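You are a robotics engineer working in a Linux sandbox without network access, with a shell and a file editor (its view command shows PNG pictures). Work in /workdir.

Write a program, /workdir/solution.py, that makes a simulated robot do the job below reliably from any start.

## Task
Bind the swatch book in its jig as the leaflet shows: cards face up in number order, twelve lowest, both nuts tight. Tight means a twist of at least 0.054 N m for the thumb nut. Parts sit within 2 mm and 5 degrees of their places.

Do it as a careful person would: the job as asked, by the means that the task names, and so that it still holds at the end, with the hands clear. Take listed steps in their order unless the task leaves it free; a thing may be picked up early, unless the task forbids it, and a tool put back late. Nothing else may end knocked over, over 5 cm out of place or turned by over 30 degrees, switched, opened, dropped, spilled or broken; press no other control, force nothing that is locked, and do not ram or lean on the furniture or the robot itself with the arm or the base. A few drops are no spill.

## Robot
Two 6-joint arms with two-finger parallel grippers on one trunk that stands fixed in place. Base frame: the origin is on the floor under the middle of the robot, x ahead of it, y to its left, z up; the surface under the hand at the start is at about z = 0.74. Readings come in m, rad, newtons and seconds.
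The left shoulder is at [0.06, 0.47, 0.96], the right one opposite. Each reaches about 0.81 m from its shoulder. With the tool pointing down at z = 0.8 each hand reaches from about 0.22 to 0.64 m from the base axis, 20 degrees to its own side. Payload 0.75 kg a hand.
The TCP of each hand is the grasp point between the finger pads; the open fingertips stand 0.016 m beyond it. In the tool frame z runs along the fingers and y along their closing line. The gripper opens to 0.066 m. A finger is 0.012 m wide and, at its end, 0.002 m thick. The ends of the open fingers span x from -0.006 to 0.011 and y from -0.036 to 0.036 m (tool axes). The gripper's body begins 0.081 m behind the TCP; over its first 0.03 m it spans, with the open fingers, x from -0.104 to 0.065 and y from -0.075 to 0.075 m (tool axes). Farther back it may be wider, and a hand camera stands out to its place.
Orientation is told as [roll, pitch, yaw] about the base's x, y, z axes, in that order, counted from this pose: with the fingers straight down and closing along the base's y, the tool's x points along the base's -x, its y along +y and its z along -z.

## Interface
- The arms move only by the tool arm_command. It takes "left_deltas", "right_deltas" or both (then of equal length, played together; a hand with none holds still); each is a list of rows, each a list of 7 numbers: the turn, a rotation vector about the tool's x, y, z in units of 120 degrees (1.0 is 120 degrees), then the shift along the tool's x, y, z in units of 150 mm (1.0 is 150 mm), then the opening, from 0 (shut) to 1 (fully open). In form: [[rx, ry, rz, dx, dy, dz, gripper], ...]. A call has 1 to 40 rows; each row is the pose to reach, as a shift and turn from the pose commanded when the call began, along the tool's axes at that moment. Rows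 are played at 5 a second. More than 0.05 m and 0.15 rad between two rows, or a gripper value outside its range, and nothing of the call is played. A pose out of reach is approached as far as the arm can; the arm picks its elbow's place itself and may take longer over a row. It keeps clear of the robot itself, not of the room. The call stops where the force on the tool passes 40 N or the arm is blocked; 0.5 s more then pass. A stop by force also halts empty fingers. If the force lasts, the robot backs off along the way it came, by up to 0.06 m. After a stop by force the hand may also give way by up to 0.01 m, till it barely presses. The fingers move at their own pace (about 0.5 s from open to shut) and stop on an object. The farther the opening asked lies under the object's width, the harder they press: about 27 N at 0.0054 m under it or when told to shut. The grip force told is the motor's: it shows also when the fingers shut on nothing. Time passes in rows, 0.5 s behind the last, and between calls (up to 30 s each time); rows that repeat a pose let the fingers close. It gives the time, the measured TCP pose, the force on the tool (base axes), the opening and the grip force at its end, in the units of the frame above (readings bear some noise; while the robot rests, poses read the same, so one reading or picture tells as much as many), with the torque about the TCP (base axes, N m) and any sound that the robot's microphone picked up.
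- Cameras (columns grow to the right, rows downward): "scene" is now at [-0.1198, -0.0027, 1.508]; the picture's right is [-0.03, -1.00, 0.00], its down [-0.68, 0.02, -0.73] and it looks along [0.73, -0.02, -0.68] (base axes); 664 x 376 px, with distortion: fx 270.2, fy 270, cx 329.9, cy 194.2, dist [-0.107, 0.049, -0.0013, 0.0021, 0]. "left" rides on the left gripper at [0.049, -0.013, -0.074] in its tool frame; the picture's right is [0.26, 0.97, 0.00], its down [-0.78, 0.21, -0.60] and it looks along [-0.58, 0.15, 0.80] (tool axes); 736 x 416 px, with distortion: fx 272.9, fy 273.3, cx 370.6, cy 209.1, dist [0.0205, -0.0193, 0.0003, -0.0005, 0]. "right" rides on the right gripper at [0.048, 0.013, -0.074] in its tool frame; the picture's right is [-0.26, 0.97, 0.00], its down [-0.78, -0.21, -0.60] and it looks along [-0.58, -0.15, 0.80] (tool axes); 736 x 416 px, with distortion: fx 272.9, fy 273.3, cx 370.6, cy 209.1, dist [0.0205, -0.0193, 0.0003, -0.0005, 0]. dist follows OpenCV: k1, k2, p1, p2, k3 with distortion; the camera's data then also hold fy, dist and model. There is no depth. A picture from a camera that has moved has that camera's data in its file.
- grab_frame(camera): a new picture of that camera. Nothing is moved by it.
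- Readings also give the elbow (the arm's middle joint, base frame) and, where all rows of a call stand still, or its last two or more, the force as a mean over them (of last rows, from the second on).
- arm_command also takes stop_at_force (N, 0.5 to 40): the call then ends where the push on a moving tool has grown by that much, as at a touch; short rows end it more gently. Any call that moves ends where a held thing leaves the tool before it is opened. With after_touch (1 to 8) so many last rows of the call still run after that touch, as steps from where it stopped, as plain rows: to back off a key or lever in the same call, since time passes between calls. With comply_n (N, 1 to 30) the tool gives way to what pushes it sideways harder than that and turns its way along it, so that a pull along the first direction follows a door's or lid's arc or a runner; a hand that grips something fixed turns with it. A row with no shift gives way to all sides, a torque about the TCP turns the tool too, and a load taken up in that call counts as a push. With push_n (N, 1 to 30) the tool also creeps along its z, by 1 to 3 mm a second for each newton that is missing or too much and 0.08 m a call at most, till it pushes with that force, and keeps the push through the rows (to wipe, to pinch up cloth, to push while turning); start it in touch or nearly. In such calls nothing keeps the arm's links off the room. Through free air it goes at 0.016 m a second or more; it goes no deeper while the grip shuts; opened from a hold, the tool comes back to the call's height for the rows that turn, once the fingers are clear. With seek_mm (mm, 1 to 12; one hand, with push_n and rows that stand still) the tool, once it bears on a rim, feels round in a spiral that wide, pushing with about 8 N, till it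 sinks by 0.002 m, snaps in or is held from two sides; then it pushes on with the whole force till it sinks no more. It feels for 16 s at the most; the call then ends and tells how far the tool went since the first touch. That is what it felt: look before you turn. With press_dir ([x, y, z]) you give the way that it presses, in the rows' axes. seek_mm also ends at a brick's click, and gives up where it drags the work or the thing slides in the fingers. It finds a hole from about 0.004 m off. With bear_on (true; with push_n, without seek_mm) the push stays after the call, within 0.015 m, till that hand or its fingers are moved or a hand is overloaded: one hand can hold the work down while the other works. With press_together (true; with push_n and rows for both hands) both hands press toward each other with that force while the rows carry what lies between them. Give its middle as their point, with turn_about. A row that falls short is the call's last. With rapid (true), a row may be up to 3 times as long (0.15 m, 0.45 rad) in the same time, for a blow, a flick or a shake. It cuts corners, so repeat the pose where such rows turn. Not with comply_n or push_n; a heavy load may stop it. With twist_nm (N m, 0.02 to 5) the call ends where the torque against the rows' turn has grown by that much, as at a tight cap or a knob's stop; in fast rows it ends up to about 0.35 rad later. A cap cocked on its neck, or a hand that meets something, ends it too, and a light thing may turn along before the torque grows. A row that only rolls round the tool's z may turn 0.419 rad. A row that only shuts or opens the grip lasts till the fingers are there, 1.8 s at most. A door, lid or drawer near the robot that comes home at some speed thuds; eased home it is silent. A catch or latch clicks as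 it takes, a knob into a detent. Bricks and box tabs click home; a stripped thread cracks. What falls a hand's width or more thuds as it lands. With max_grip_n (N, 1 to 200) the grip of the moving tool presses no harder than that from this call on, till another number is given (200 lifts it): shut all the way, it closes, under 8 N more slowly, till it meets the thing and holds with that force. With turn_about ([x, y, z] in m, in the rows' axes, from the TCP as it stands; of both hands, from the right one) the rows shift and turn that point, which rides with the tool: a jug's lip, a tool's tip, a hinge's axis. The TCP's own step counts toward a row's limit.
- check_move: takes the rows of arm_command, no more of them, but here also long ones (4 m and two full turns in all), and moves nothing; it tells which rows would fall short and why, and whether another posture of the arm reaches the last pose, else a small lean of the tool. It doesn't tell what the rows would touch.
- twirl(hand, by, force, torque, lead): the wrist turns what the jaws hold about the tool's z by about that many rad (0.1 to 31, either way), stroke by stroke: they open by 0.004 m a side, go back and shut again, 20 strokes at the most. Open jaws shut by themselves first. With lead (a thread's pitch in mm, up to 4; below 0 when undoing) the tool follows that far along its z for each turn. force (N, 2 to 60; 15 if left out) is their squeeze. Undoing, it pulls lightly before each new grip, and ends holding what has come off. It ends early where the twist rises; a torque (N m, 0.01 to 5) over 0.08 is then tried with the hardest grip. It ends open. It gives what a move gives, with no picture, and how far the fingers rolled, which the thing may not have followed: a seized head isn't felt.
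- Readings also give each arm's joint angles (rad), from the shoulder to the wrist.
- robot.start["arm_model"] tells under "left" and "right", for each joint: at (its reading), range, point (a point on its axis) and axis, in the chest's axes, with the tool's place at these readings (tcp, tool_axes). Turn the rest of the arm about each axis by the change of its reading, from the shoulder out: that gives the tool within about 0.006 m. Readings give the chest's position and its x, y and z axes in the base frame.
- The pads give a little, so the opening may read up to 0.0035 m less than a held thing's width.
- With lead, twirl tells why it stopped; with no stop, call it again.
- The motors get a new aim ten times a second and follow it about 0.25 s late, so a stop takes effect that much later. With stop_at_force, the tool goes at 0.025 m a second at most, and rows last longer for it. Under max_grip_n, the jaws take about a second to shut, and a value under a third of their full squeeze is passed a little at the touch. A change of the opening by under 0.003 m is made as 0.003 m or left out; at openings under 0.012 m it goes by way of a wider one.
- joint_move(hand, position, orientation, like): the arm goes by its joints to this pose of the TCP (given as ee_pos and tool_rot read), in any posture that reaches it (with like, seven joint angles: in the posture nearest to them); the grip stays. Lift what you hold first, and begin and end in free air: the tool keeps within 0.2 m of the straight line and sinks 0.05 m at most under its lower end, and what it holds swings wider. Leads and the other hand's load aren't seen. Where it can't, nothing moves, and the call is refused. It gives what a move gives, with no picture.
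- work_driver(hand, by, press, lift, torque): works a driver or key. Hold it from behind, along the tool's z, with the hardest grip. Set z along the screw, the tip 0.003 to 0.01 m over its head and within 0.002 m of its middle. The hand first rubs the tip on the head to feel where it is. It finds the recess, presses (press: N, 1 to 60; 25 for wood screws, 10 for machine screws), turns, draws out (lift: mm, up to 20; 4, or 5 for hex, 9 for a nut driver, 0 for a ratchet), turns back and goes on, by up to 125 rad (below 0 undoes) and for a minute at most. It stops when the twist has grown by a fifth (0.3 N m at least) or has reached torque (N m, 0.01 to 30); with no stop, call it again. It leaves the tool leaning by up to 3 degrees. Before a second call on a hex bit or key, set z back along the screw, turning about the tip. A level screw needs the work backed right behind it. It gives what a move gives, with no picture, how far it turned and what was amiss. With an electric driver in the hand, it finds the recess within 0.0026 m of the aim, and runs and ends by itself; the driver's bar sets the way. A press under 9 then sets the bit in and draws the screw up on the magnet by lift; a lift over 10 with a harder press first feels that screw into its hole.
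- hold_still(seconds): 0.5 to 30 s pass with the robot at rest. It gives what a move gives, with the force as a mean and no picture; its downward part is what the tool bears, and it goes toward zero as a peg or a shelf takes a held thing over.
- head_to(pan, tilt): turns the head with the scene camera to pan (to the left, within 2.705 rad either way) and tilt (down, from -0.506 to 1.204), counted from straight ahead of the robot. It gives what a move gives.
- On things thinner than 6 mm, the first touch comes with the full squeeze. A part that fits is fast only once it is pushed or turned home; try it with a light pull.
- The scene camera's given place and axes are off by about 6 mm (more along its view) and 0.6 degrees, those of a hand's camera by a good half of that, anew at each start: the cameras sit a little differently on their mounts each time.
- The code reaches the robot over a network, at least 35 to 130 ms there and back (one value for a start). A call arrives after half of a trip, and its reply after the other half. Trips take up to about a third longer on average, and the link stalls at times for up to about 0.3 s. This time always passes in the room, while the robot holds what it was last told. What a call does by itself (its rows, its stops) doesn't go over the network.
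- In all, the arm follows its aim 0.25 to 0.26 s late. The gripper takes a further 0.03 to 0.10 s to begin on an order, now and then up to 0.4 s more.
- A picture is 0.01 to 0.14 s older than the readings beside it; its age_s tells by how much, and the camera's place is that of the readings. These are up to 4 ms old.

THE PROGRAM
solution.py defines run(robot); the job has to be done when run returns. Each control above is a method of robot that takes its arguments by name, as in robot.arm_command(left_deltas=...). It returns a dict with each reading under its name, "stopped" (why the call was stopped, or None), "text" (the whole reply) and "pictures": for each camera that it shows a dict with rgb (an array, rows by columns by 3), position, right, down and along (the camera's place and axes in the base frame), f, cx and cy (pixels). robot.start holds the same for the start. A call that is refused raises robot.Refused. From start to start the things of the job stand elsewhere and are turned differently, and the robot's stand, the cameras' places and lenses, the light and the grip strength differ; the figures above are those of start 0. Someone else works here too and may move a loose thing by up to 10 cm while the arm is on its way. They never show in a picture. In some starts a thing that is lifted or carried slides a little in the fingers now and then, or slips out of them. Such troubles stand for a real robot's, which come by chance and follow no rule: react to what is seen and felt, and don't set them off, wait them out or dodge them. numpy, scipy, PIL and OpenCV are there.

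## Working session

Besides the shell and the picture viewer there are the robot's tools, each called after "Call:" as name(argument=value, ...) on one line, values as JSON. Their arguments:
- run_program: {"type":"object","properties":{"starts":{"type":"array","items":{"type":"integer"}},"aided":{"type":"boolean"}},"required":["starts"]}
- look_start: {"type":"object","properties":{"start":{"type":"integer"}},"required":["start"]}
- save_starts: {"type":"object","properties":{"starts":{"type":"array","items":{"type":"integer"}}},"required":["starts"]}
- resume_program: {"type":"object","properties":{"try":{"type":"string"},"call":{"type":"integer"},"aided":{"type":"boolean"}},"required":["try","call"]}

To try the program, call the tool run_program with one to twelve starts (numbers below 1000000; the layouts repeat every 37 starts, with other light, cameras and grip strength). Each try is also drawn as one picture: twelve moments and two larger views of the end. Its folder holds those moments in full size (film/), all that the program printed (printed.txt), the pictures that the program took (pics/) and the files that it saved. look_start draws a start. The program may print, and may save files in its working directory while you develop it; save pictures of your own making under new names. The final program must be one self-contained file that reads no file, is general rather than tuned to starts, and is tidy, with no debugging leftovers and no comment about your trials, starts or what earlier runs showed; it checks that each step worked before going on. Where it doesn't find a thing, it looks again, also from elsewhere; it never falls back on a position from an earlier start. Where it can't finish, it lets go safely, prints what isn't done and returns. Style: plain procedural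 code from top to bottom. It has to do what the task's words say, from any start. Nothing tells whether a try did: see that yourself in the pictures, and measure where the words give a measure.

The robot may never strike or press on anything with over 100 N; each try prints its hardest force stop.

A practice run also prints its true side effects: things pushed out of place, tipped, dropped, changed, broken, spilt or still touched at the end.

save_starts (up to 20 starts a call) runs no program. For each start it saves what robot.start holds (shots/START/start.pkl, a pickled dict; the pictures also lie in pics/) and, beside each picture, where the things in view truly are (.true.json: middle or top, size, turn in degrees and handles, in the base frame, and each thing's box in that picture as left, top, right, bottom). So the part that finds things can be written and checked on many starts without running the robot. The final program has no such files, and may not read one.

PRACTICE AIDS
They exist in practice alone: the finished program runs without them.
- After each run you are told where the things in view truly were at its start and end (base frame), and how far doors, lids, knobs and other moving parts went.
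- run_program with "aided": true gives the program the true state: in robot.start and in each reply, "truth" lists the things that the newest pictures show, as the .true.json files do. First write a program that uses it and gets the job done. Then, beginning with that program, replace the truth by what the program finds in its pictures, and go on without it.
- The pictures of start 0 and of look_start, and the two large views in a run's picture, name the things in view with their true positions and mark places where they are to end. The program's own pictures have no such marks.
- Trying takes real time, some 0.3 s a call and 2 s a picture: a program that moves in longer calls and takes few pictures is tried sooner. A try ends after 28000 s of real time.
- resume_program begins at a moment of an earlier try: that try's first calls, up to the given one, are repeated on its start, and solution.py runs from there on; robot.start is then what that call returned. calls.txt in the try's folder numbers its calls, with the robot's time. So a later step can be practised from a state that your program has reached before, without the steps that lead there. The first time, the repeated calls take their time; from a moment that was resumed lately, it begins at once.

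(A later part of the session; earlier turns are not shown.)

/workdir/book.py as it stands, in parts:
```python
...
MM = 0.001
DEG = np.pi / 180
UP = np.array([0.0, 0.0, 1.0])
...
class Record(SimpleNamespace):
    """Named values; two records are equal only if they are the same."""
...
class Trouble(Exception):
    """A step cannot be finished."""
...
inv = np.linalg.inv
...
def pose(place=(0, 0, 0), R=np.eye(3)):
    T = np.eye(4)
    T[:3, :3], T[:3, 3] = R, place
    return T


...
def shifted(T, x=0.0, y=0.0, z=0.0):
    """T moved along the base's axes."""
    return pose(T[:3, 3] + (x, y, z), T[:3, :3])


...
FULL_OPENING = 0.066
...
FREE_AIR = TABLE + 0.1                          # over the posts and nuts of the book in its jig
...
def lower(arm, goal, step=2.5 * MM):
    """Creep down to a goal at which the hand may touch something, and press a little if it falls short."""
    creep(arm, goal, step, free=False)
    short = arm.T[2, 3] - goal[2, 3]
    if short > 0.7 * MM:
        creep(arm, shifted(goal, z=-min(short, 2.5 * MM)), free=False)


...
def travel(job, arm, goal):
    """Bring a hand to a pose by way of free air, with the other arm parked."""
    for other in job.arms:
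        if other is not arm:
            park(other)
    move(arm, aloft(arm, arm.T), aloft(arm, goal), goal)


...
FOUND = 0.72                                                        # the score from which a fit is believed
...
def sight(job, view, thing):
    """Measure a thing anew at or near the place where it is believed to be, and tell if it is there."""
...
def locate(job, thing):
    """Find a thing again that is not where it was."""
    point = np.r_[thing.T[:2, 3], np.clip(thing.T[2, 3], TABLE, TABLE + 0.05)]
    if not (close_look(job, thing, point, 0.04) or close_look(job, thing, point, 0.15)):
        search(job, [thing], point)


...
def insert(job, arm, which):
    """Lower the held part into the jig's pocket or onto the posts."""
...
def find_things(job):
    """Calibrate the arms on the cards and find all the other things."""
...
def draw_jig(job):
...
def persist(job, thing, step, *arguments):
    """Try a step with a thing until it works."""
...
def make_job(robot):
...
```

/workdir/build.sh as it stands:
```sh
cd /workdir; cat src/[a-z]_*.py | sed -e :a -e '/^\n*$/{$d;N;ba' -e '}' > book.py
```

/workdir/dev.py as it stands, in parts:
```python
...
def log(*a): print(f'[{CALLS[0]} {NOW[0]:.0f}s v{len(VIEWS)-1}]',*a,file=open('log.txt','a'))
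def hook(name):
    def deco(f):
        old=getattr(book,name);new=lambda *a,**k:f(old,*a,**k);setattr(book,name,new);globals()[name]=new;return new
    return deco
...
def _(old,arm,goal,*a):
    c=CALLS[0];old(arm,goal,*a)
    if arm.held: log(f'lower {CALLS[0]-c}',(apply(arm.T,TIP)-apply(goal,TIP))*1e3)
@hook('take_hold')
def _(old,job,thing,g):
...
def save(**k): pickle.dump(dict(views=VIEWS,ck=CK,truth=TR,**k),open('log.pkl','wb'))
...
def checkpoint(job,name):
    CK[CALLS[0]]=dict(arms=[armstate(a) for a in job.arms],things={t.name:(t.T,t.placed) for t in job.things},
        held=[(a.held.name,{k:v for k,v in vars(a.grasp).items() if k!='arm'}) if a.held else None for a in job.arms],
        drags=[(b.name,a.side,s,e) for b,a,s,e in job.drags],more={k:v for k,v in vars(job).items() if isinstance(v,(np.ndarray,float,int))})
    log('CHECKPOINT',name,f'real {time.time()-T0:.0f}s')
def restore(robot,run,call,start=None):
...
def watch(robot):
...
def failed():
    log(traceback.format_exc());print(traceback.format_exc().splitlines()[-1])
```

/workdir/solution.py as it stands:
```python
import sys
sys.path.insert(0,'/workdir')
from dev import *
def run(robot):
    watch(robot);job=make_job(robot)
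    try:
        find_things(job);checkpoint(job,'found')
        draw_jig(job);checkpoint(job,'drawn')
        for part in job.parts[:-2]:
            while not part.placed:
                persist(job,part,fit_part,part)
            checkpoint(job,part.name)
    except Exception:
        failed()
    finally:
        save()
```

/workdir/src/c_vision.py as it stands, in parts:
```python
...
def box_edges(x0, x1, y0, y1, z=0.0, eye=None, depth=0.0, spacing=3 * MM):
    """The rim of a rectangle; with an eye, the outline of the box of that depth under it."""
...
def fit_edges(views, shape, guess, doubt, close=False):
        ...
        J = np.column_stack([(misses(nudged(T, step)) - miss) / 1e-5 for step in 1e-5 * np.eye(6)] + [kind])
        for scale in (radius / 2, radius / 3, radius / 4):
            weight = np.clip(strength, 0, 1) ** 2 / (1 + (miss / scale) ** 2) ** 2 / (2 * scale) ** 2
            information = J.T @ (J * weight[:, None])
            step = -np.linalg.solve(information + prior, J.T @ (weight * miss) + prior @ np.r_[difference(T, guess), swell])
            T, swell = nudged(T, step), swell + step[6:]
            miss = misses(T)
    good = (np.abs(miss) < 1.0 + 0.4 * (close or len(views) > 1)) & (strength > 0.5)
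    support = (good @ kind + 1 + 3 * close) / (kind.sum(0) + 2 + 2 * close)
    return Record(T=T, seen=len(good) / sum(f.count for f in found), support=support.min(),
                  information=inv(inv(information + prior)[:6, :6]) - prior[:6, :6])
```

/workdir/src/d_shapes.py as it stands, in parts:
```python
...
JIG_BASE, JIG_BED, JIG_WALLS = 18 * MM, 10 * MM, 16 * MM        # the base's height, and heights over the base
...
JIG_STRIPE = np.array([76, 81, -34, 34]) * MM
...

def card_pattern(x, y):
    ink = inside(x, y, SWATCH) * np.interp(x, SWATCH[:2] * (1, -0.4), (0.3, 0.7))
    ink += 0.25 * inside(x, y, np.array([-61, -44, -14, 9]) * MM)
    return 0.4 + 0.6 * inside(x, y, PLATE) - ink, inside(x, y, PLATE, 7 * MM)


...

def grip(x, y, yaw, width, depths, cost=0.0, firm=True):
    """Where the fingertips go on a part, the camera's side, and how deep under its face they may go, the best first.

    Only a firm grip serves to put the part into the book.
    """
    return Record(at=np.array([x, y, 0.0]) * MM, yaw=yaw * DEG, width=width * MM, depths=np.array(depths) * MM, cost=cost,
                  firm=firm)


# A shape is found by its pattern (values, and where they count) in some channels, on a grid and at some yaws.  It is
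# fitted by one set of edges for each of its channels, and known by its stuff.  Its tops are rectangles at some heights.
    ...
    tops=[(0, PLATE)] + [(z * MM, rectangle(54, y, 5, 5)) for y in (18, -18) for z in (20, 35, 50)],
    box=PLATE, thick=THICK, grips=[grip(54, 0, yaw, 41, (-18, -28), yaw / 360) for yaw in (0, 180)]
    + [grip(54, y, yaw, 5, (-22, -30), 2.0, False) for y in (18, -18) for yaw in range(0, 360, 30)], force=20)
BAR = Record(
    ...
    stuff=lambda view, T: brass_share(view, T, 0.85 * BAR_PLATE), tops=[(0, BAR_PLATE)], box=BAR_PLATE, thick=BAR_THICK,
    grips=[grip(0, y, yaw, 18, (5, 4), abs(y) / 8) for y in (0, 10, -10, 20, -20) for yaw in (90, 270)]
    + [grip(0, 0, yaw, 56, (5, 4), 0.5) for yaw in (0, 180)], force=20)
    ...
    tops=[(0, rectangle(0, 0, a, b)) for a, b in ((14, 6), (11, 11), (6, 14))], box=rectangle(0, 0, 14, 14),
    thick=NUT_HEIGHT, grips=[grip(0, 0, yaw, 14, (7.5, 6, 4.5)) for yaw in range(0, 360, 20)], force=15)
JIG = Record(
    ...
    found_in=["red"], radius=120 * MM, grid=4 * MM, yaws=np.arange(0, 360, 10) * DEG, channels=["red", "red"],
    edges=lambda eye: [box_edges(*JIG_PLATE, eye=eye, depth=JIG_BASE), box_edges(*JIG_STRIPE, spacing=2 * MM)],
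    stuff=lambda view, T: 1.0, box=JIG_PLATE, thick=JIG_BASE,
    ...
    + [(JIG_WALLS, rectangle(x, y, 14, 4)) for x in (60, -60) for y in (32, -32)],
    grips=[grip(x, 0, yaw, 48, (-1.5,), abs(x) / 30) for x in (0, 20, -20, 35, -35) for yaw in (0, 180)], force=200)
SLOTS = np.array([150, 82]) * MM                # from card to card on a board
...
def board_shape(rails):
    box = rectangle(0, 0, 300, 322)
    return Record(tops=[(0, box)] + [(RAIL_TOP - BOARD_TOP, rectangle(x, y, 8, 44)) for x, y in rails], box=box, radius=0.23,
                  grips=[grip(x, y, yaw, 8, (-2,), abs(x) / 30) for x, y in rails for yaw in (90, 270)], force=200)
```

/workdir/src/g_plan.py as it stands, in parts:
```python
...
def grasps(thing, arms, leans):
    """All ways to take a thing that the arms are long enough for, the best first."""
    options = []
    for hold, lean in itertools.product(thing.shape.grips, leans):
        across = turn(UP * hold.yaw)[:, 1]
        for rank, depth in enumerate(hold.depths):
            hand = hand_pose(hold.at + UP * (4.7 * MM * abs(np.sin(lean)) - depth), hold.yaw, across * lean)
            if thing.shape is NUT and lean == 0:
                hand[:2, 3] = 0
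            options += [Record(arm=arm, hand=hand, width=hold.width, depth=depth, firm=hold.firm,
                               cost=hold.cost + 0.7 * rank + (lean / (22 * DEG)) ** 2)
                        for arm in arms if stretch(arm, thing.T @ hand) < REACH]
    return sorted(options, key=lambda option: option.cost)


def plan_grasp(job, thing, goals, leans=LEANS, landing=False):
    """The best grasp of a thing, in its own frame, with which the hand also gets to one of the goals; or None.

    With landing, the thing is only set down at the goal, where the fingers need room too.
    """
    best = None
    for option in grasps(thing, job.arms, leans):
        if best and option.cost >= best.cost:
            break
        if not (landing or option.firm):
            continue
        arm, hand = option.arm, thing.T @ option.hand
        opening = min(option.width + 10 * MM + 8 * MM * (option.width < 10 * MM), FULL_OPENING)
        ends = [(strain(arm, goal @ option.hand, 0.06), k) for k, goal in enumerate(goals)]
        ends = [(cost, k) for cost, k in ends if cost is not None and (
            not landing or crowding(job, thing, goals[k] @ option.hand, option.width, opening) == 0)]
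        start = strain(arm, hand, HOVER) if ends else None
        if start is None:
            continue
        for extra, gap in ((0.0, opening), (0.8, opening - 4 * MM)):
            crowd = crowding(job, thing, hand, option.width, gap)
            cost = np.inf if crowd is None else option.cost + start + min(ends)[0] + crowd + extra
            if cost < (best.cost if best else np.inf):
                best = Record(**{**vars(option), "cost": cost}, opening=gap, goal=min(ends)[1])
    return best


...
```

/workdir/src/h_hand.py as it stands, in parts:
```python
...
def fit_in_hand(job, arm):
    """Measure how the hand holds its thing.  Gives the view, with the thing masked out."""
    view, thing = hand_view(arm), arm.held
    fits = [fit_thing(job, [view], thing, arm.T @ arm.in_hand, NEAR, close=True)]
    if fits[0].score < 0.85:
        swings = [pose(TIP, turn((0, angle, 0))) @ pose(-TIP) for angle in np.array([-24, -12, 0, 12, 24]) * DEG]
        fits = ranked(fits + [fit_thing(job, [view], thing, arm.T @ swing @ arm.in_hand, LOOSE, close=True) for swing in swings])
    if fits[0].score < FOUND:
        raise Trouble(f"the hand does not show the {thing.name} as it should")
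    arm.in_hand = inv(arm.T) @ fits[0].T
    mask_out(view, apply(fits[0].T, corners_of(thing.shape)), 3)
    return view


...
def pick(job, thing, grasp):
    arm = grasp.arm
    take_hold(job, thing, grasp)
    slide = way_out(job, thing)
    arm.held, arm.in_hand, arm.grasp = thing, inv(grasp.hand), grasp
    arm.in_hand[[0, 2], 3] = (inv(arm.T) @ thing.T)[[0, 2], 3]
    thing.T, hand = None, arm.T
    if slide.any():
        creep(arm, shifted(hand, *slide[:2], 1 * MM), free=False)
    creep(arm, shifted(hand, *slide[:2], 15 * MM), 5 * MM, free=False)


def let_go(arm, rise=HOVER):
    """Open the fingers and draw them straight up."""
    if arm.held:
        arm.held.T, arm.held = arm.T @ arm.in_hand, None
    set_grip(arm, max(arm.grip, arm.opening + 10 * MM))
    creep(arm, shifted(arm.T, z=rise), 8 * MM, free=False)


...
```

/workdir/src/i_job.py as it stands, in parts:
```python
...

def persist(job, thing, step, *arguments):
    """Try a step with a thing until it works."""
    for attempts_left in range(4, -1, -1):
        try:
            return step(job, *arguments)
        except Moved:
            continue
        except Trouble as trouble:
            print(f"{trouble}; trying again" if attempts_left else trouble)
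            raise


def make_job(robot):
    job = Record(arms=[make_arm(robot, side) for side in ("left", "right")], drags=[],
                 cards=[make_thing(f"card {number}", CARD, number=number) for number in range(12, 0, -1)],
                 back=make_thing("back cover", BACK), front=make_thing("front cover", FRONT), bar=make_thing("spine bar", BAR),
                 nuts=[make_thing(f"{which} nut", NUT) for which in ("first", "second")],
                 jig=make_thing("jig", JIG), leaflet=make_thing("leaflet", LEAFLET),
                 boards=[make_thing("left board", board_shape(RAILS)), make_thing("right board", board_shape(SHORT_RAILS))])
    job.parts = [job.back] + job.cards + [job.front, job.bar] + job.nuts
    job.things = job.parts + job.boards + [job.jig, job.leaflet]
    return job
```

```bash
cd /workdir; cat > lg.sh <<'E'
# lg.sh run [from-pattern]
f=$(ls -d runs/$1*|head -1)/log.txt; grep -v '^ ' $f | sed -n "/${2:-CHECKPOINT found}/,\$p" | sed 's/  */ /g' | cut -c1-${3:-170}
E
sh lg.sh 014_start27; sh lg.sh 014_start4; n=$(python -c "
import pickle;print(len(pickle.load(open('runs/014_start27/log.pkl','rb'))['views']))"); python show.py 014_start27 2 .8 $((n-2)):$n; cp pics/m.png pics/a.png;n=$(python -c "
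import pickle;print(len(pickle.load(open('runs/014_start4/log.pkl','rb'))['views']))"); python show.py 014_start4 2 .8 $((n-2)):$n; python -c "
import cv2,numpy as np
cv2.imwrite('pics/m.png',np.vstack([cv2.imread('pics/a.png'),cv2.imread('pics/m.png')]))"
```

```text
[83 155s v38] CHECKPOINT found real 122s
[83 155s v38] TAKE jig left cost0.1 lean0 at [0. 0. 1.5] w48 o58
[86 165s v39] sight jig True s0.93/0.93/0.35 [434.7 55.55 18.94] y90.1 t0.2 d [ 0.1 -4.56 0.34] true [435. 60. 17.] y90.0 t0
[91 172s v39] held [-0.06 -0.62 0.32] open 47.6
[100 185s v41] close jig True s0.97/0.97/0.63 [407.14 63.48 18.4 ] y91.5 t0.1 true [408. 64. 17.] y91.0 t0
[100 185s v41] CHECKPOINT drawn real 143s
[100 185s v41] TAKE back cover right cost8.3 lean35 at [54. 0. 30.7] w41 o51
[103 192s v42] sight back cover True s0.93/0.93/0.69 [ 560.8 -371.96 5.63] y-7.0 t7.2 d [0.13 0.71 0.35] true [ 560. -378. 30.] y-7.0 t7
[112 203s v42] held [1.66 0.78 0.89] open 39.7
[115 210s v43] inhand s0.85/0.85/0.62 d [-1.06 -2.58 1.62] [-1.04 -1.22 -2.25] open 39.7 F17.8
[115 210s v43] sight jig False s0.45/0.50/0.22 [407.14 63.48 18.4 ] y91.5 t0.1 d [0. 0. 0.] true [408. 64. 17.] y91.0 t0
[115 210s v43] Traceback (most recent call last):
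book.Trouble: the jig is not where it was

[99 186s v47] CHECKPOINT found real 147s
[99 186s v47] CHECKPOINT drawn real 147s
[99 186s v47] TAKE back cover right cost6.7 lean25 at [54. 0. 29.99] w41 o51
[101 191s v48] sight back cover True s0.96/0.96/0.69 [ 497.21 -417.46 7.26] y7.9 t6.4 d [-0.16 0.69 0.87] true [ 497. -420. 31.] y8.0 t6
[110 206s v48] Traceback (most recent call last):
book.Trouble: the fingers have missed the back cover
```

View /workdir/pics/m.png

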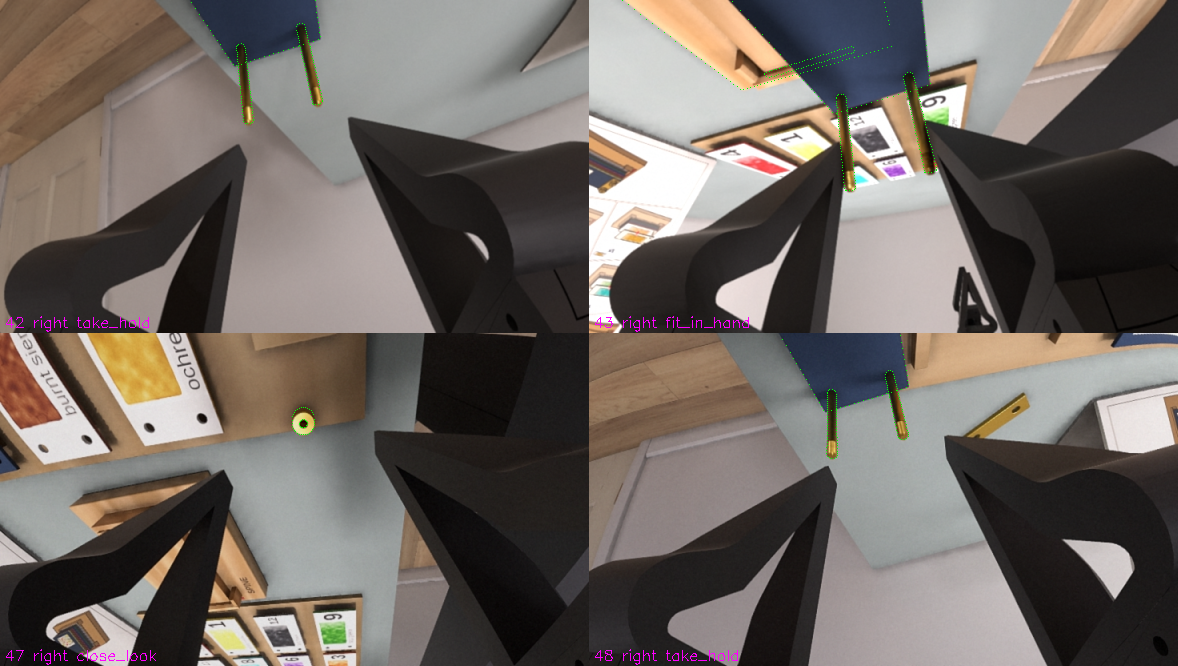

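```bash
cd /workdir; ls runs/014_start4/film runs/014_start4/pics | tail -25 | tr '\n' ' '; tail -12 runs/014_start4/calls.txt | tr '\n' ';'
```

```text
097_right.png 099_right.json 099_right.png 102_right.json 102_right.png 104_right.json 104_right.png 107_right.json 107_right.png 109_right.json 109_right.png 111_right.json 111_right.png 114_right.json 114_right.png 116_right.json 116_right.png 119_right.json 119_right.png 121_right.json 121_right.png 123_right.json 123_right.png 126_right.json 126_right.png 99 185.8 s grab_frame;100 190.7 s arm_command;101 190.8 s grab_frame;102 192.1 s arm_command;103 193.8 s arm_command;104 195.6 s arm_command;105 197.1 s arm_command;106 198.5 s arm_command;107 200.4 s arm_command;108 201.4 s arm_command;109 202.9 s arm_command;110 205.9 s arm_command;
```

View /workdir/runs/014_start4/film.png

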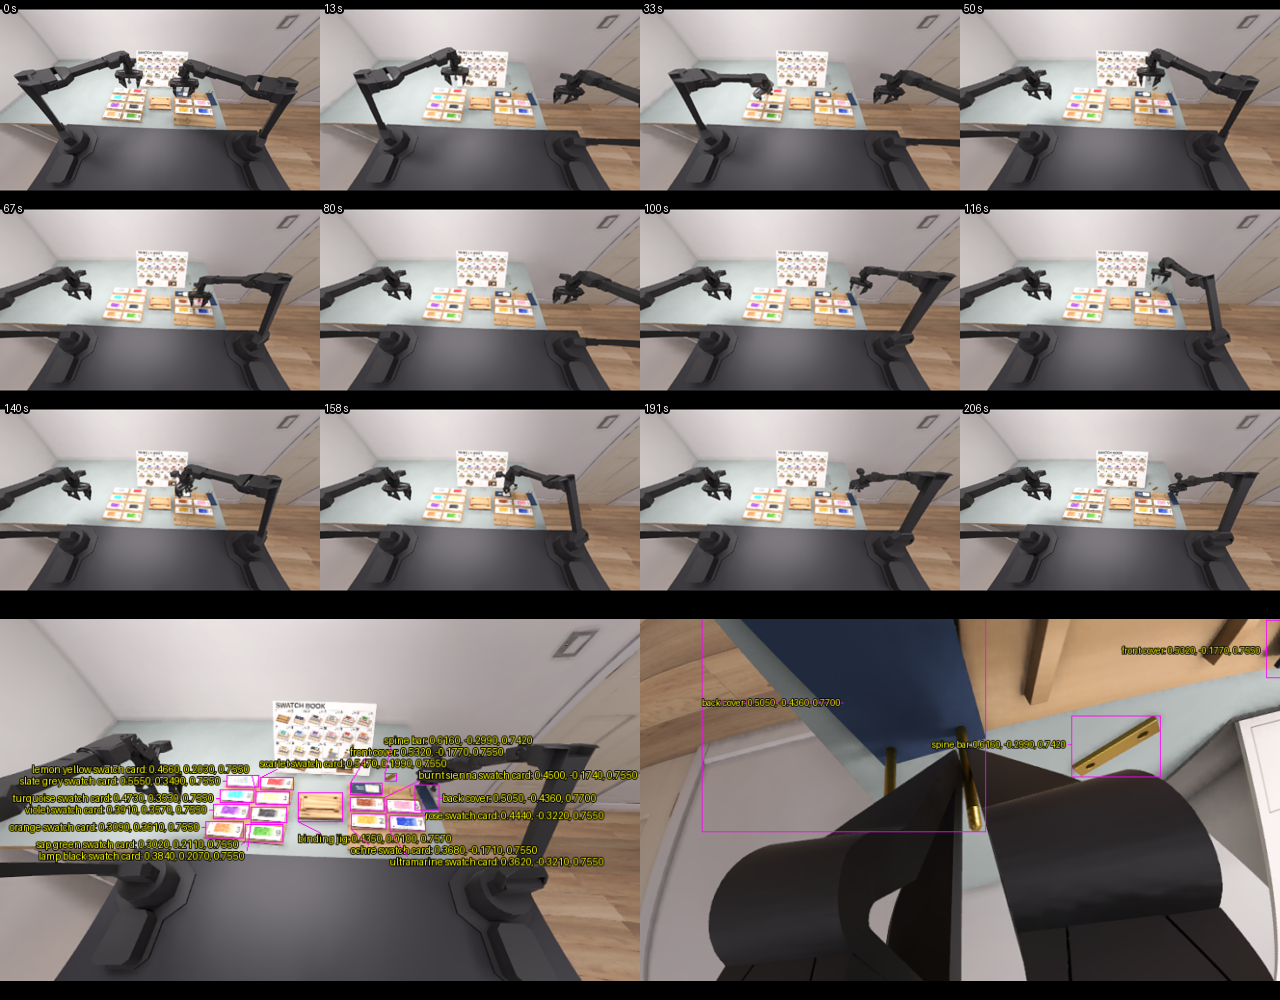

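```bash
cd /workdir; python - <<'E'
s=open('src/d_shapes.py').read()
a=s.index('def grip(');b=s.index('# A shape is found')
s=s[:a]+'''def grip(x, y, yaw, width, depths, cost=0.0, firm=True, inset=0, room=10):
    """Where the fingers go on a part, the camera's side, and how deep under its face they may go, the best first.

    Only a firm grip serves to put the part into the book.  The tips go on by the inset; room is how much wider they open.
    """
    return Record(at=np.array([x, y, 0.0]) * MM, yaw=yaw * DEG, width=width * MM, depths=np.array(depths) * MM, cost=cost,
                  firm=firm, inset=inset * MM, opening=min((width + room) * MM, FULL_OPENING))


'''+s[b:]
s=s.replace("grip(54, 0, yaw, 41, (-18, -28), yaw / 360) for yaw in (0, 180)]","grip(54, 0, yaw, 41, (-28, -36), 0, yaw == 0, 12, 22) for yaw in (0, 180)]")
s=s.replace("grip(54, y, yaw, 5, (-22, -30), 2.0, False)","grip(54, y, yaw, 5, (-30, -38), 1.5, False, 12, 18)")
s=s.replace("grip(x, y, yaw, 8, (-2,), abs(x) / 30)","grip(x, y, yaw, 8, (-2,), abs(x) / 30, room=18)")
s=s.replace("grip(x, 0, yaw, 48, (-1.5,), abs(x) / 30)","grip(x, 0, yaw, 48, (-1.5,), abs(x) / 30, room=18)")
s=s.replace("(5, 4), abs(y) / 8)","(5, 4), abs(y) / 8, room=14)").replace("grip(0, 0, yaw, 14, (7.5, 6, 4.5))","grip(0, 0, yaw, 14, (7.5, 6, 4.5), room=14)")
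open('src/d_shapes.py','w').write(s)
s=open('src/g_plan.py').read()
s=s.replace('''hold.yaw, across * lean)
''','''hold.yaw, across * lean)
            hand = hand @ pose(UP * hold.inset)
''').replace("width=hold.width, depth=depth, firm=hold.firm,","width=hold.width, opening=hold.opening, depth=depth, firm=hold.firm,")
s=s.replace('''        arm, hand = option.arm, thing.T @ option.hand
        opening = min(option.width + 10 * MM + 8 * MM * (option.width < 10 * MM), FULL_OPENING)
''','''        arm, hand, opening = option.arm, thing.T @ option.hand, option.opening
''').replace("((0.0, opening), (0.8, opening - 4 * MM))","((0.0, opening), (0.8, option.width + 6 * MM))")
s=s.replace('''Record(**{**vars(option), "cost": cost}, opening=gap, goal''','''Record(**{**vars(option), "cost": cost, "opening": gap}, goal''')
open('src/g_plan.py','w').write(s)
E
sh build.sh; cat > main_dev.py <<'E'
import sys,os
sys.path.insert(0,'/workdir')
from dev import *
RESUME=None
def run(robot):
    watch(robot);job=restore(robot,*RESUME) if RESUME else make_job(robot)
    try:
        if not RESUME:
            find_things(job);checkpoint(job,'found')
            draw_jig(job);checkpoint(job,'drawn')
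        for part in job.parts[:-2]:
            while not part.placed:
                persist(job,part,fit_part,part)
                checkpoint(job,part.name)
    except Exception:
        failed()
    finally:
        save()
E
cat > res.sh <<'E'
sh build.sh; sed "s/^RESUME=None/RESUME=('$1',$2)/" main_dev.py > solution.py
E
sh res.sh 014_start27 100
```

```text
(no output)
```

Call:
resume_program(try="014_start27", call=100, aided=true)

```text
start 27: the program ran to its end; ended at 245 s after 30 calls; force stops 0; side effects: swatch back is still touched; picture: runs/015_start27/film.png
truly, at the start (base frame, m): binding jig middle [0.435, 0.06, 0.757], turned -90.0 degrees; back cover middle [0.56, -0.378, 0.77], turned 173.0 degrees; lemon yellow swatch card middle [0.474, 0.285, 0.755], turned -87.0 degrees; ochre swatch card middle [0.395, -0.127, 0.755], turned -92.0 degrees; orange swatch card middle [0.302, 0.426, 0.755], turned -87.0 degrees; scarlet swatch card middle [0.556, 0.29, 0.755], turned -87.0 degrees; rose swatch card middle [0.47, -0.28, 0.755], turned -92.0 degrees; violet swatch card middle [0.384, 0.43, 0.755], turned -87.0 degrees; ultramarine swatch card middle [0.388, -0.276, 0.755], turned -92.0 degrees; turquoise swatch card middle [0.466, 0.435, 0.755], turned -87.0 degrees; sap green swatch card middle [0.311, 0.276, 0.755], turned -87.0 degrees; burnt sienna swatch card middle [0.477, -0.13, 0.755], turned -92.0 degrees; slate grey swatch card middle [0.548, 0.439, 0.755], turned -87.0 degrees; lamp black swatch card middle [0.393, 0.28, 0.755], turned -87.0 degrees; front cover middle [0.559, -0.134, 0.755], turned -92.0 degrees; spine bar middle [0.281, 0.1, 0.742], turned -161.0 degrees
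truly, at the end (base frame, m): binding jig middle [0.408, 0.064, 0.757], turned -89.0 degrees; back cover middle [0.356, -0.015, 0.827], turned -88.0 degrees; lemon yellow swatch card middle [0.474, 0.285, 0.755], turned -87.0 degrees; ochre swatch card middle [0.395, -0.127, 0.755], turned -92.0 degrees; orange swatch card middle [0.302, 0.426, 0.755], turned -87.0 degrees; scarlet swatch card middle [0.556, 0.29, 0.755], turned -87.0 degrees; rose swatch card middle [0.47, -0.28, 0.755], turned -92.0 degrees; violet swatch card middle [0.384, 0.43, 0.755], turned -87.0 degrees; ultramarine swatch card middle [0.388, -0.276, 0.755], turned -92.0 degrees; turquoise swatch card middle [0.466, 0.435, 0.755], turned -87.0 degrees; sap green swatch card middle [0.311, 0.276, 0.755], turned -87.0 degrees; burnt sienna swatch card middle [0.477, -0.13, 0.755], turned -92.0 degrees; slate grey swatch card middle [0.548, 0.439, 0.755], turned -87.0 degrees; lamp black swatch card middle [0.393, 0.28, 0.755], turned -87.0 degrees; front cover middle [0.559, -0.134, 0.755], turned -92.0 degrees; spine bar middle [0.281, 0.1, 0.742], turned -161.0 degrees
the hand does not show the back cover as it should; trying again
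book.Trouble: the hand does not show the back cover as it should
```

```bash
cd /workdir; sh lg.sh 015 TAKE | head -70
```

```text
[100 0s v-1] TAKE back cover right cost0.1 lean0 at [54. 0. 16.] w41 o63
[103 197s v0] sight back cover True s0.92/0.92/0.71 [ 560.78 -371.84 5.23] y-7.1 t7.1 d [ 0.11 0.84 -0.06] true [ 560. -378. 30.] y-7.0 t7
[111 207s v0] held [-1.03 0.91 -4.83] open 39.8
[114 214s v1] inhand s0.84/0.84/0.38 d [-0.41 -0.1 0.38] [0.18 0.69 0.08] open 39.8 F17.3
[118 221s v1] lower 2 [ 1.14 -0.52 0.54]
[121 224s v2] sight back cover True s0.97/0.97/0.73 [ 313.66 -278.09 8.92] y92.0 t0.3 d [ 0.02 -1.59 -0.67] true [ 314. -277. 33.] y92.0 t0
[121 224s v2] CHECKPOINT back cover real 120s
[121 224s v2] TAKE back cover right cost5.0 lean40 at [61.71 0. 21.83] w41 o63
[123 233s v3] sight back cover True s0.82/0.82/0.89 [ 312.26 -277.48 8.08] y92.4 t0.7 d [-1.4 0.61 -0.84] true [ 314. -277. 33.] y92.0 t0
[127 240s v3] held [-0.05 0.53 -1.06] open 39.7
[130 245s v4] inhand s0.69/0.69/0.34 d [0. 0. 0.] [0. 0. 0.] open 39.7 F17.1
[130 245s v4] Traceback (most recent call last):
book.Trouble: the hand does not show the back cover as it should
```

```bash
cd /workdir; python show.py 015_start27 2 .9 1 2 3 4
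```

```text
(no output)
```

View /workdir/pics/m.png

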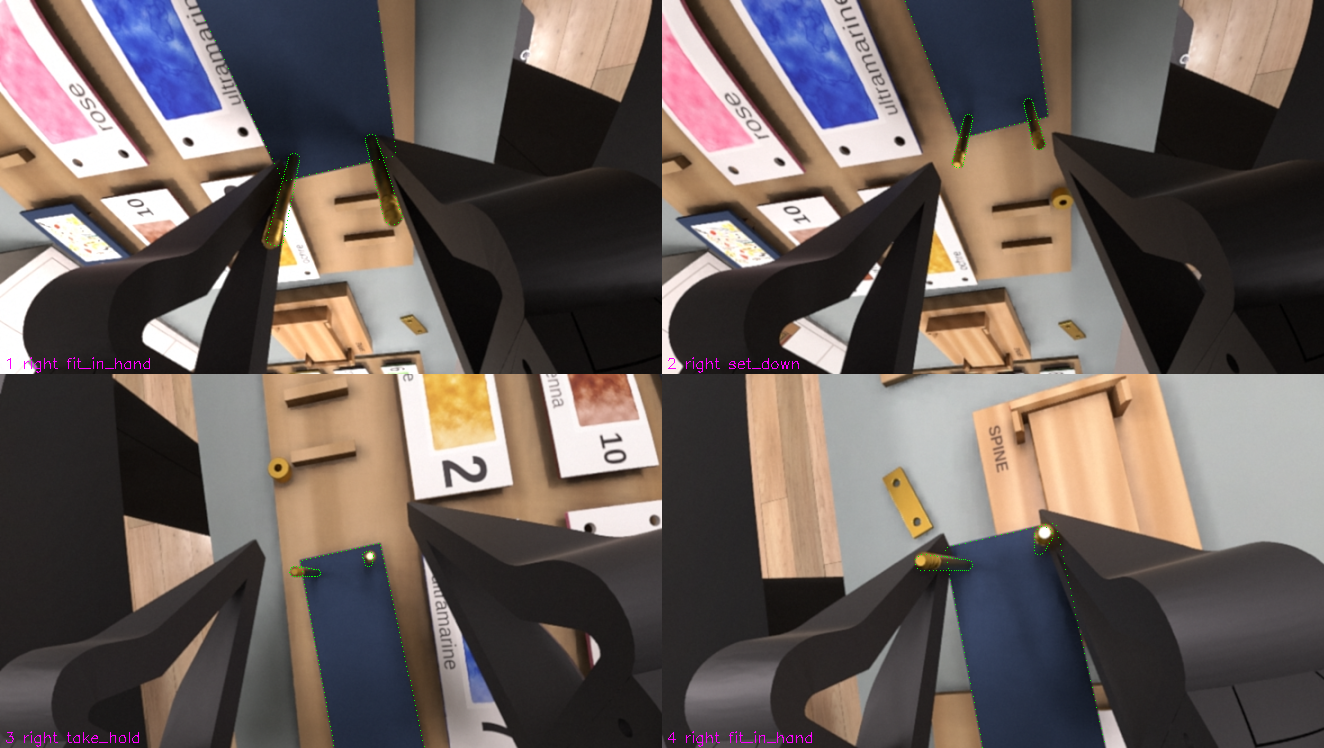

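```bash
cd /workdir; python - <<'E'
s=open('src/c_vision.py').read()
s=s.replace('''    support = (good @ kind + 1 + 3 * close) / (kind.sum(0) + 2 + 2 * close)
    return Record(T=T, seen=len(good) / sum(f.count for f in found), support=support.min(),
''','''    support = ((good @ kind + 1 + 3 * close) / (kind.sum(0) + 2 + 2 * close)).min()
    return Record(T=T, seen=len(good) / sum(f.count for f in found), support=(support + good.mean()) / 2 if close else support,
''')
open('src/c_vision.py','w').write(s)
s=open('src/d_shapes.py').read()
s=s.replace('''def card_pattern(''','''def stripe_edges(eye):
    """The outline of the jig's red stripe, as far as the wall beside it leaves it in sight."""
    edges = box_edges(*JIG_STRIPE, spacing=2 * MM)
    at_wall_top = edges[:, 0] + (eye[0] - edges[:, 0]) * JIG_WALLS / max(eye[2], 2 * JIG_WALLS)
    return edges[(at_wall_top > 73 * MM) | (np.arange(len(edges)) == 0)]


def card_pattern(''').replace("depth=JIG_BASE), box_edges(*JIG_STRIPE, spacing=2 * MM)]","depth=JIG_BASE), stripe_edges(eye)]")
open('src/d_shapes.py','w').write(s)
s=open('src/h_hand.py').read()
s=s.replace('''    if fits[0].score < FOUND:
        raise Trouble(f"the hand does''','''    if fits[0].score < 0.6:
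        raise Trouble(f"the hand does''')
s=s.replace('''    thing.T, hand = None, arm.T
''','''    arm.origin, thing.T, hand = shifted(thing.T, *slide), None, arm.T
''')
open('src/h_hand.py','w').write(s)
s=open('src/i_job.py').read()
a=s.index('def persist');b=s.index('def make_job')
s=s[:a]+'''def free_hands(job):
    """Put back what a hand still holds, and draw the open hands up."""
    for arm in job.arms:
        thing = arm.held
        if thing and arm.opening > arm.grasp.width - 4.5 * MM:
            hand = arm.origin @ inv(arm.in_hand)
            travel(job, arm, shifted(hand, z=20 * MM))
            lower(arm, shifted(hand, z=1 * MM))
        if arm.grip == 0 or arm.T[2, 3] < FREE_AIR:
            let_go(arm)


def persist(job, thing, step, *arguments):
    """Try a step with a thing until it works."""
    for attempts_left in range(4, -1, -1):
        try:
            return step(job, *arguments)
        except Trouble as trouble:
            if not attempts_left:
                raise
            if not isinstance(trouble, Moved):
                print(f"{trouble}; trying again")
                free_hands(job)
                locate(job, thing)


'''+s[b:]
open('src/i_job.py','w').write(s)
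s=open('dev.py').read()
s=s.replace("    if arm.held: log(f'lower","    log(f'lower")
s=s.replace("@hook('take_hold')","""@hook('free_hands')
def _(old,job): log('TROUBLE',sys.exc_info()[1]);old(job)
@hook('take_hold')""")
open('dev.py','w').write(s)
E
sh res.sh 015_start27 121; cat runs/015_start27/calls.txt | sed -n '1,2p;120,122p'
```

```text
1 2.6 s arm_command
2 2.8 s grab_frame
120 223.6 s arm_command
121 223.7 s grab_frame
122 232.6 s arm_command
```

Call:
resume_program(try="015_start27", call=121, aided=true)

```text
start 27: the program ran to its end; ended at 484 s after 148 calls; force stops 0; side effects: swatch is still touched; picture: runs/016_start27/film.png
truly, at the start (base frame, m): binding jig middle [0.435, 0.06, 0.757], turned -90.0 degrees; back cover middle [0.56, -0.378, 0.77], turned 173.0 degrees; lemon yellow swatch card middle [0.474, 0.285, 0.755], turned -87.0 degrees; ochre swatch card middle [0.395, -0.127, 0.755], turned -92.0 degrees; orange swatch card middle [0.302, 0.426, 0.755], turned -87.0 degrees; scarlet swatch card middle [0.556, 0.29, 0.755], turned -87.0 degrees; rose swatch card middle [0.47, -0.28, 0.755], turned -92.0 degrees; violet swatch card middle [0.384, 0.43, 0.755], turned -87.0 degrees; ultramarine swatch card middle [0.388, -0.276, 0.755], turned -92.0 degrees; turquoise swatch card middle [0.466, 0.435, 0.755], turned -87.0 degrees; sap green swatch card middle [0.311, 0.276, 0.755], turned -87.0 degrees; burnt sienna swatch card middle [0.477, -0.13, 0.755], turned -92.0 degrees; slate grey swatch card middle [0.548, 0.439, 0.755], turned -87.0 degrees; lamp black swatch card middle [0.393, 0.28, 0.755], turned -87.0 degrees; front cover middle [0.559, -0.134, 0.755], turned -92.0 degrees; spine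 bar middle [0.281, 0.1, 0.742], turned -161.0 degrees
truly, at the end (base frame, m): binding jig middle [0.408, 0.063, 0.757], turned -89.0 degrees; back cover middle [0.408, 0.063, 0.795], turned -89.0 degrees; lemon yellow swatch card middle [0.474, 0.285, 0.755], turned -87.0 degrees; ochre swatch card middle [0.395, -0.127, 0.755], turned -92.0 degrees; orange swatch card middle [0.302, 0.426, 0.755], turned -87.0 degrees; scarlet swatch card middle [0.556, 0.29, 0.755], turned -87.0 degrees; rose swatch card middle [0.47, -0.28, 0.755], turned -92.0 degrees; violet swatch card middle [0.384, 0.43, 0.755], turned -87.0 degrees; ultramarine swatch card middle [0.388, -0.276, 0.755], turned -92.0 degrees; turquoise swatch card middle [0.466, 0.435, 0.755], turned -87.0 degrees; sap green swatch card middle [0.311, 0.276, 0.755], turned -87.0 degrees; burnt sienna swatch card middle [0.477, -0.13, 0.755], turned -92.0 degrees; slate grey swatch card middle [0.354, 0.065, 0.851], turned -88.0 degrees; lamp black swatch card middle [0.408, 0.064, 0.772], turned -89.0 degrees; front cover middle [0.559, -0.134, 0.755], turned -92.0 degrees; spine bar middle [0.281, 0.1, 0.742], turned -161.0 degrees
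the hand does not show the card 11 as it should; trying again
the hand does not show the card 11 as it should; trying again
the hand does not show the card 11 as it should; trying again
the hand does not show the card 11 as it should; trying again
book.Trouble: the hand does not show the card 11 as it should
```

```bash
cd /workdir; sh lg.sh 016 TAKE 150 | head -90
```

```text
[121 0s v-1] TAKE back cover right cost5.0 lean40 at [61.71 0. 21.83] w41 o63
[123 232s v0] sight back cover True s0.89/0.89/0.89 [ 312.7 -277.81 8.44] y92.3 t0.8 d [-0.95 0.28 -0.48] true [ 314. -277. 33.] y92.0 t0
[131 243s v0] lower 1 [ 1.21 -0.37 -0.55]
[132 245s v0] held [ 1.87 1.03 -0.64] open 39.6
[135 250s v1] inhand s0.84/0.84/0.35 d [ 0.33 -1.05 0.22] [-0.11 0.26 0.85] open 39.6 F17.1
[135 250s v1] sight jig True s1.00/1.00/0.47 [405.63 62.96 18.39] y91.7 t0.1 d [-1.51 -0.52 -0.01] true [408. 64. 17.] y91.0 t0
[147 264s v1] settle 9 calls [-0.11 -0.12 0.26]
[148 266s v1] lower 1 [-0.19 0.63 -1.23]
[149 266s v2] inhand s0.87/0.87/0.34 d [-0.25 -0.6 -0.43] [-0.08 -0.17 0.35] open 39.6 F17.6
[150 268s v2] lower 1 [ 0.26 0.63 -0.81]
[153 270s v3] sight back cover True s0.87/0.87/0.93 [405.64 63.45 30.93] y91.7 t1.1 d [ 0.01 0.48 -0.46] true [408. 63. 56.] y91.0 t2
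[153 270s v3] CHECKPOINT back cover real 62s
[153 270s v3] TAKE card 12 left cost0.2 lean0 at [25. 0. -6.] w56 o66
[156 280s v4] sight card 12 True s1.00/1.00/1.00 [391.19 280.65 17.53] y93.3 t0.2 d [-0.05 -0.01 0.53] true [393. 280. 15.] y93.0 t0
[160 286s v4] lower 1 [-1.49 -0.75 -0.42]
[161 288s v4] held [-0.45 0.05 -0.9 ] open 55.4
[164 292s v5] inhand s0.98/0.98/0.89 d [0.35 0.17 0.21] [-0.09 0.14 -0.02] open 55.4 F8.1
[164 292s v5] posts d [ 0.08 -0.25 0.87] y91.7
[176 305s v5] settle 9 calls [ 0.17 -0.47 -0.24]
[177 307s v5] lower 1 [ 0.49 0.44 -3.71]
[178 307s v6] inhand s0.88/0.88/0.89 d [0.06 0.02 2.59] [0.67 6.82 0.03] open 55.4 F8.6
[180 311s v6] lower 2 [1. 0.29 2.04]
[183 314s v7] sight card 12 True s0.95/0.95/1.00 [406.89 63.47 34.69] y91.4 t0.1 d [1.17 0.27 0.87] true [408. 64. 32.] y91.0 t0
[183 314s v7] CHECKPOINT card 12 real 107s
[183 314s v7] TAKE card 11 left cost0.3 lean0 at [25. 0. -6.] w56 o66
[185 319s v8] sight card 11 True s1.00/1.00/0.98 [546.39 439.66 17.94] y93.2 t0.1 d [0.42 0.16 0.94] true [548. 439. 15.] y93.0 t0
[190 326s v8] lower 1 [-1.97 0.46 -1.98]
[191 327s v8] held [-2.9 -0.85 -3.27] open 55.6
[194 333s v9] inhand s0.20/0.20/0.86 d [0. 0. 0.] [0. 0. 0.] open 55.6 F7.8
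[194 333s v9] TROUBLE the hand does not show the card 11 as it should
[196 340s v9] lower 1 [-2.46 -1.64 -0.77]
[202 351s v11] close card 11 True s1.00/1.00/0.96 [545.34 438.04 16.97] y95.5 t0.1 true [547. 437. 15.] y96.0 t0
[202 351s v11] TAKE card 11 left cost0.3 lean0 at [25. 0. -6.] w56 o66
[204 357s v12] sight card 11 True s0.99/0.99/0.98 [545.25 437.59 17.97] y95.5 t0.0 d [-0.08 -0.45 1. ] true [547. 437. 15.] y96.0 t0
[208 363s v12] lower 1 [-1.3 -0.01 -1.42]
[209 365s v12] held [-1.91 0.45 -3.41] open 55.4
[212 371s v13] inhand s0.21/0.21/0.86 d [0. 0. 0.] [0. 0. 0.] open 55.4 F8.1
[212 371s v13] TROUBLE the hand does not show the card 11 as it should
[214 378s v13] lower 1 [-1.29 -0.37 -0.72]
[220 388s v15] close card 11 True s1.00/1.00/0.95 [544.46 437.13 17.36] y96.5 t0.1 true [546. 436. 15.] y97.0 t0
[220 388s v15] TAKE card 11 left cost0.3 lean0 at [25. 0. -6.] w56 o66
[222 394s v16] sight card 11 True s0.99/0.99/0.99 [544.44 436.78 17.65] y96.5 t0.1 d [-0.02 -0.35 0.29] true [546. 436. 15.] y97.0 t0
[228 402s v16] lower 1 [-0.5 0.91 0.16]
[229 404s v16] held [-1.91 0.33 -1.31] open 55.4
[232 410s v17] inhand s0.20/0.20/0.86 d [0. 0. 0.] [0. 0. 0.] open 55.4 F8.2
[232 410s v17] TROUBLE the hand does not show the card 11 as it should
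[234 417s v17] lower 1 [-0.78 -1.45 -0.37]
[240 427s v19] close card 11 True s1.00/1.00/0.96 [543.84 435.54 17.12] y97.5 t0.1 true [545. 435. 15.] y97.0 t0
[240 427s v19] TAKE card 11 left cost0.3 lean0 at [25. 0. -6.] w56 o66
[242 433s v20] sight card 11 True s0.99/0.99/1.00 [544.05 435.18 17.49] y97.4 t0.2 d [ 0.2 -0.36 0.37] true [545. 435. 15.] y97.0 t0
[247 440s v20] lower 1 [-0.34 0.06 -0.06]
[248 442s v20] held [-0.95 -0.16 -1.87] open 55.4
[251 447s v21] inhand s0.22/0.22/0.86 d [0. 0. 0.] [0. 0. 0.] open 55.4 F8.1
[251 447s v21] TROUBLE the hand does not show the card 11 as it should
[253 455s v21] lower 1 [-0.91 -0.2 -0.51]
[259 464s v23] close card 11 True s1.00/1.00/0.96 [543.27 435.46 17.23] y97.6 t0.1 true [545. 435. 15.] y98.0 t0
[259 464s v23] TAKE card 11 left cost0.3 lean0 at [25. 0. -6.] w56 o66
[261 471s v24] sight card 11 True s0.99/0.99/1.00 [543.12 434.97 17.45] y97.5 t0.1 d [-0.16 -0.5 0.22] true [545. 435. 15.] y98.0 t0
[265 477s v24] lower 1 [-2.33 0.64 -2.18]
[266 478s v24] held [-0.65 0.48 -2.31] open 55.4
[269 484s v25] inhand s0.19/0.19/0.85 d [0. 0. 0.] [0. 0. 0.] open 55.4 F7.7
[269 484s v25] Traceback (most recent call last):
book.Trouble: the hand does not show the card 11 as it should
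```

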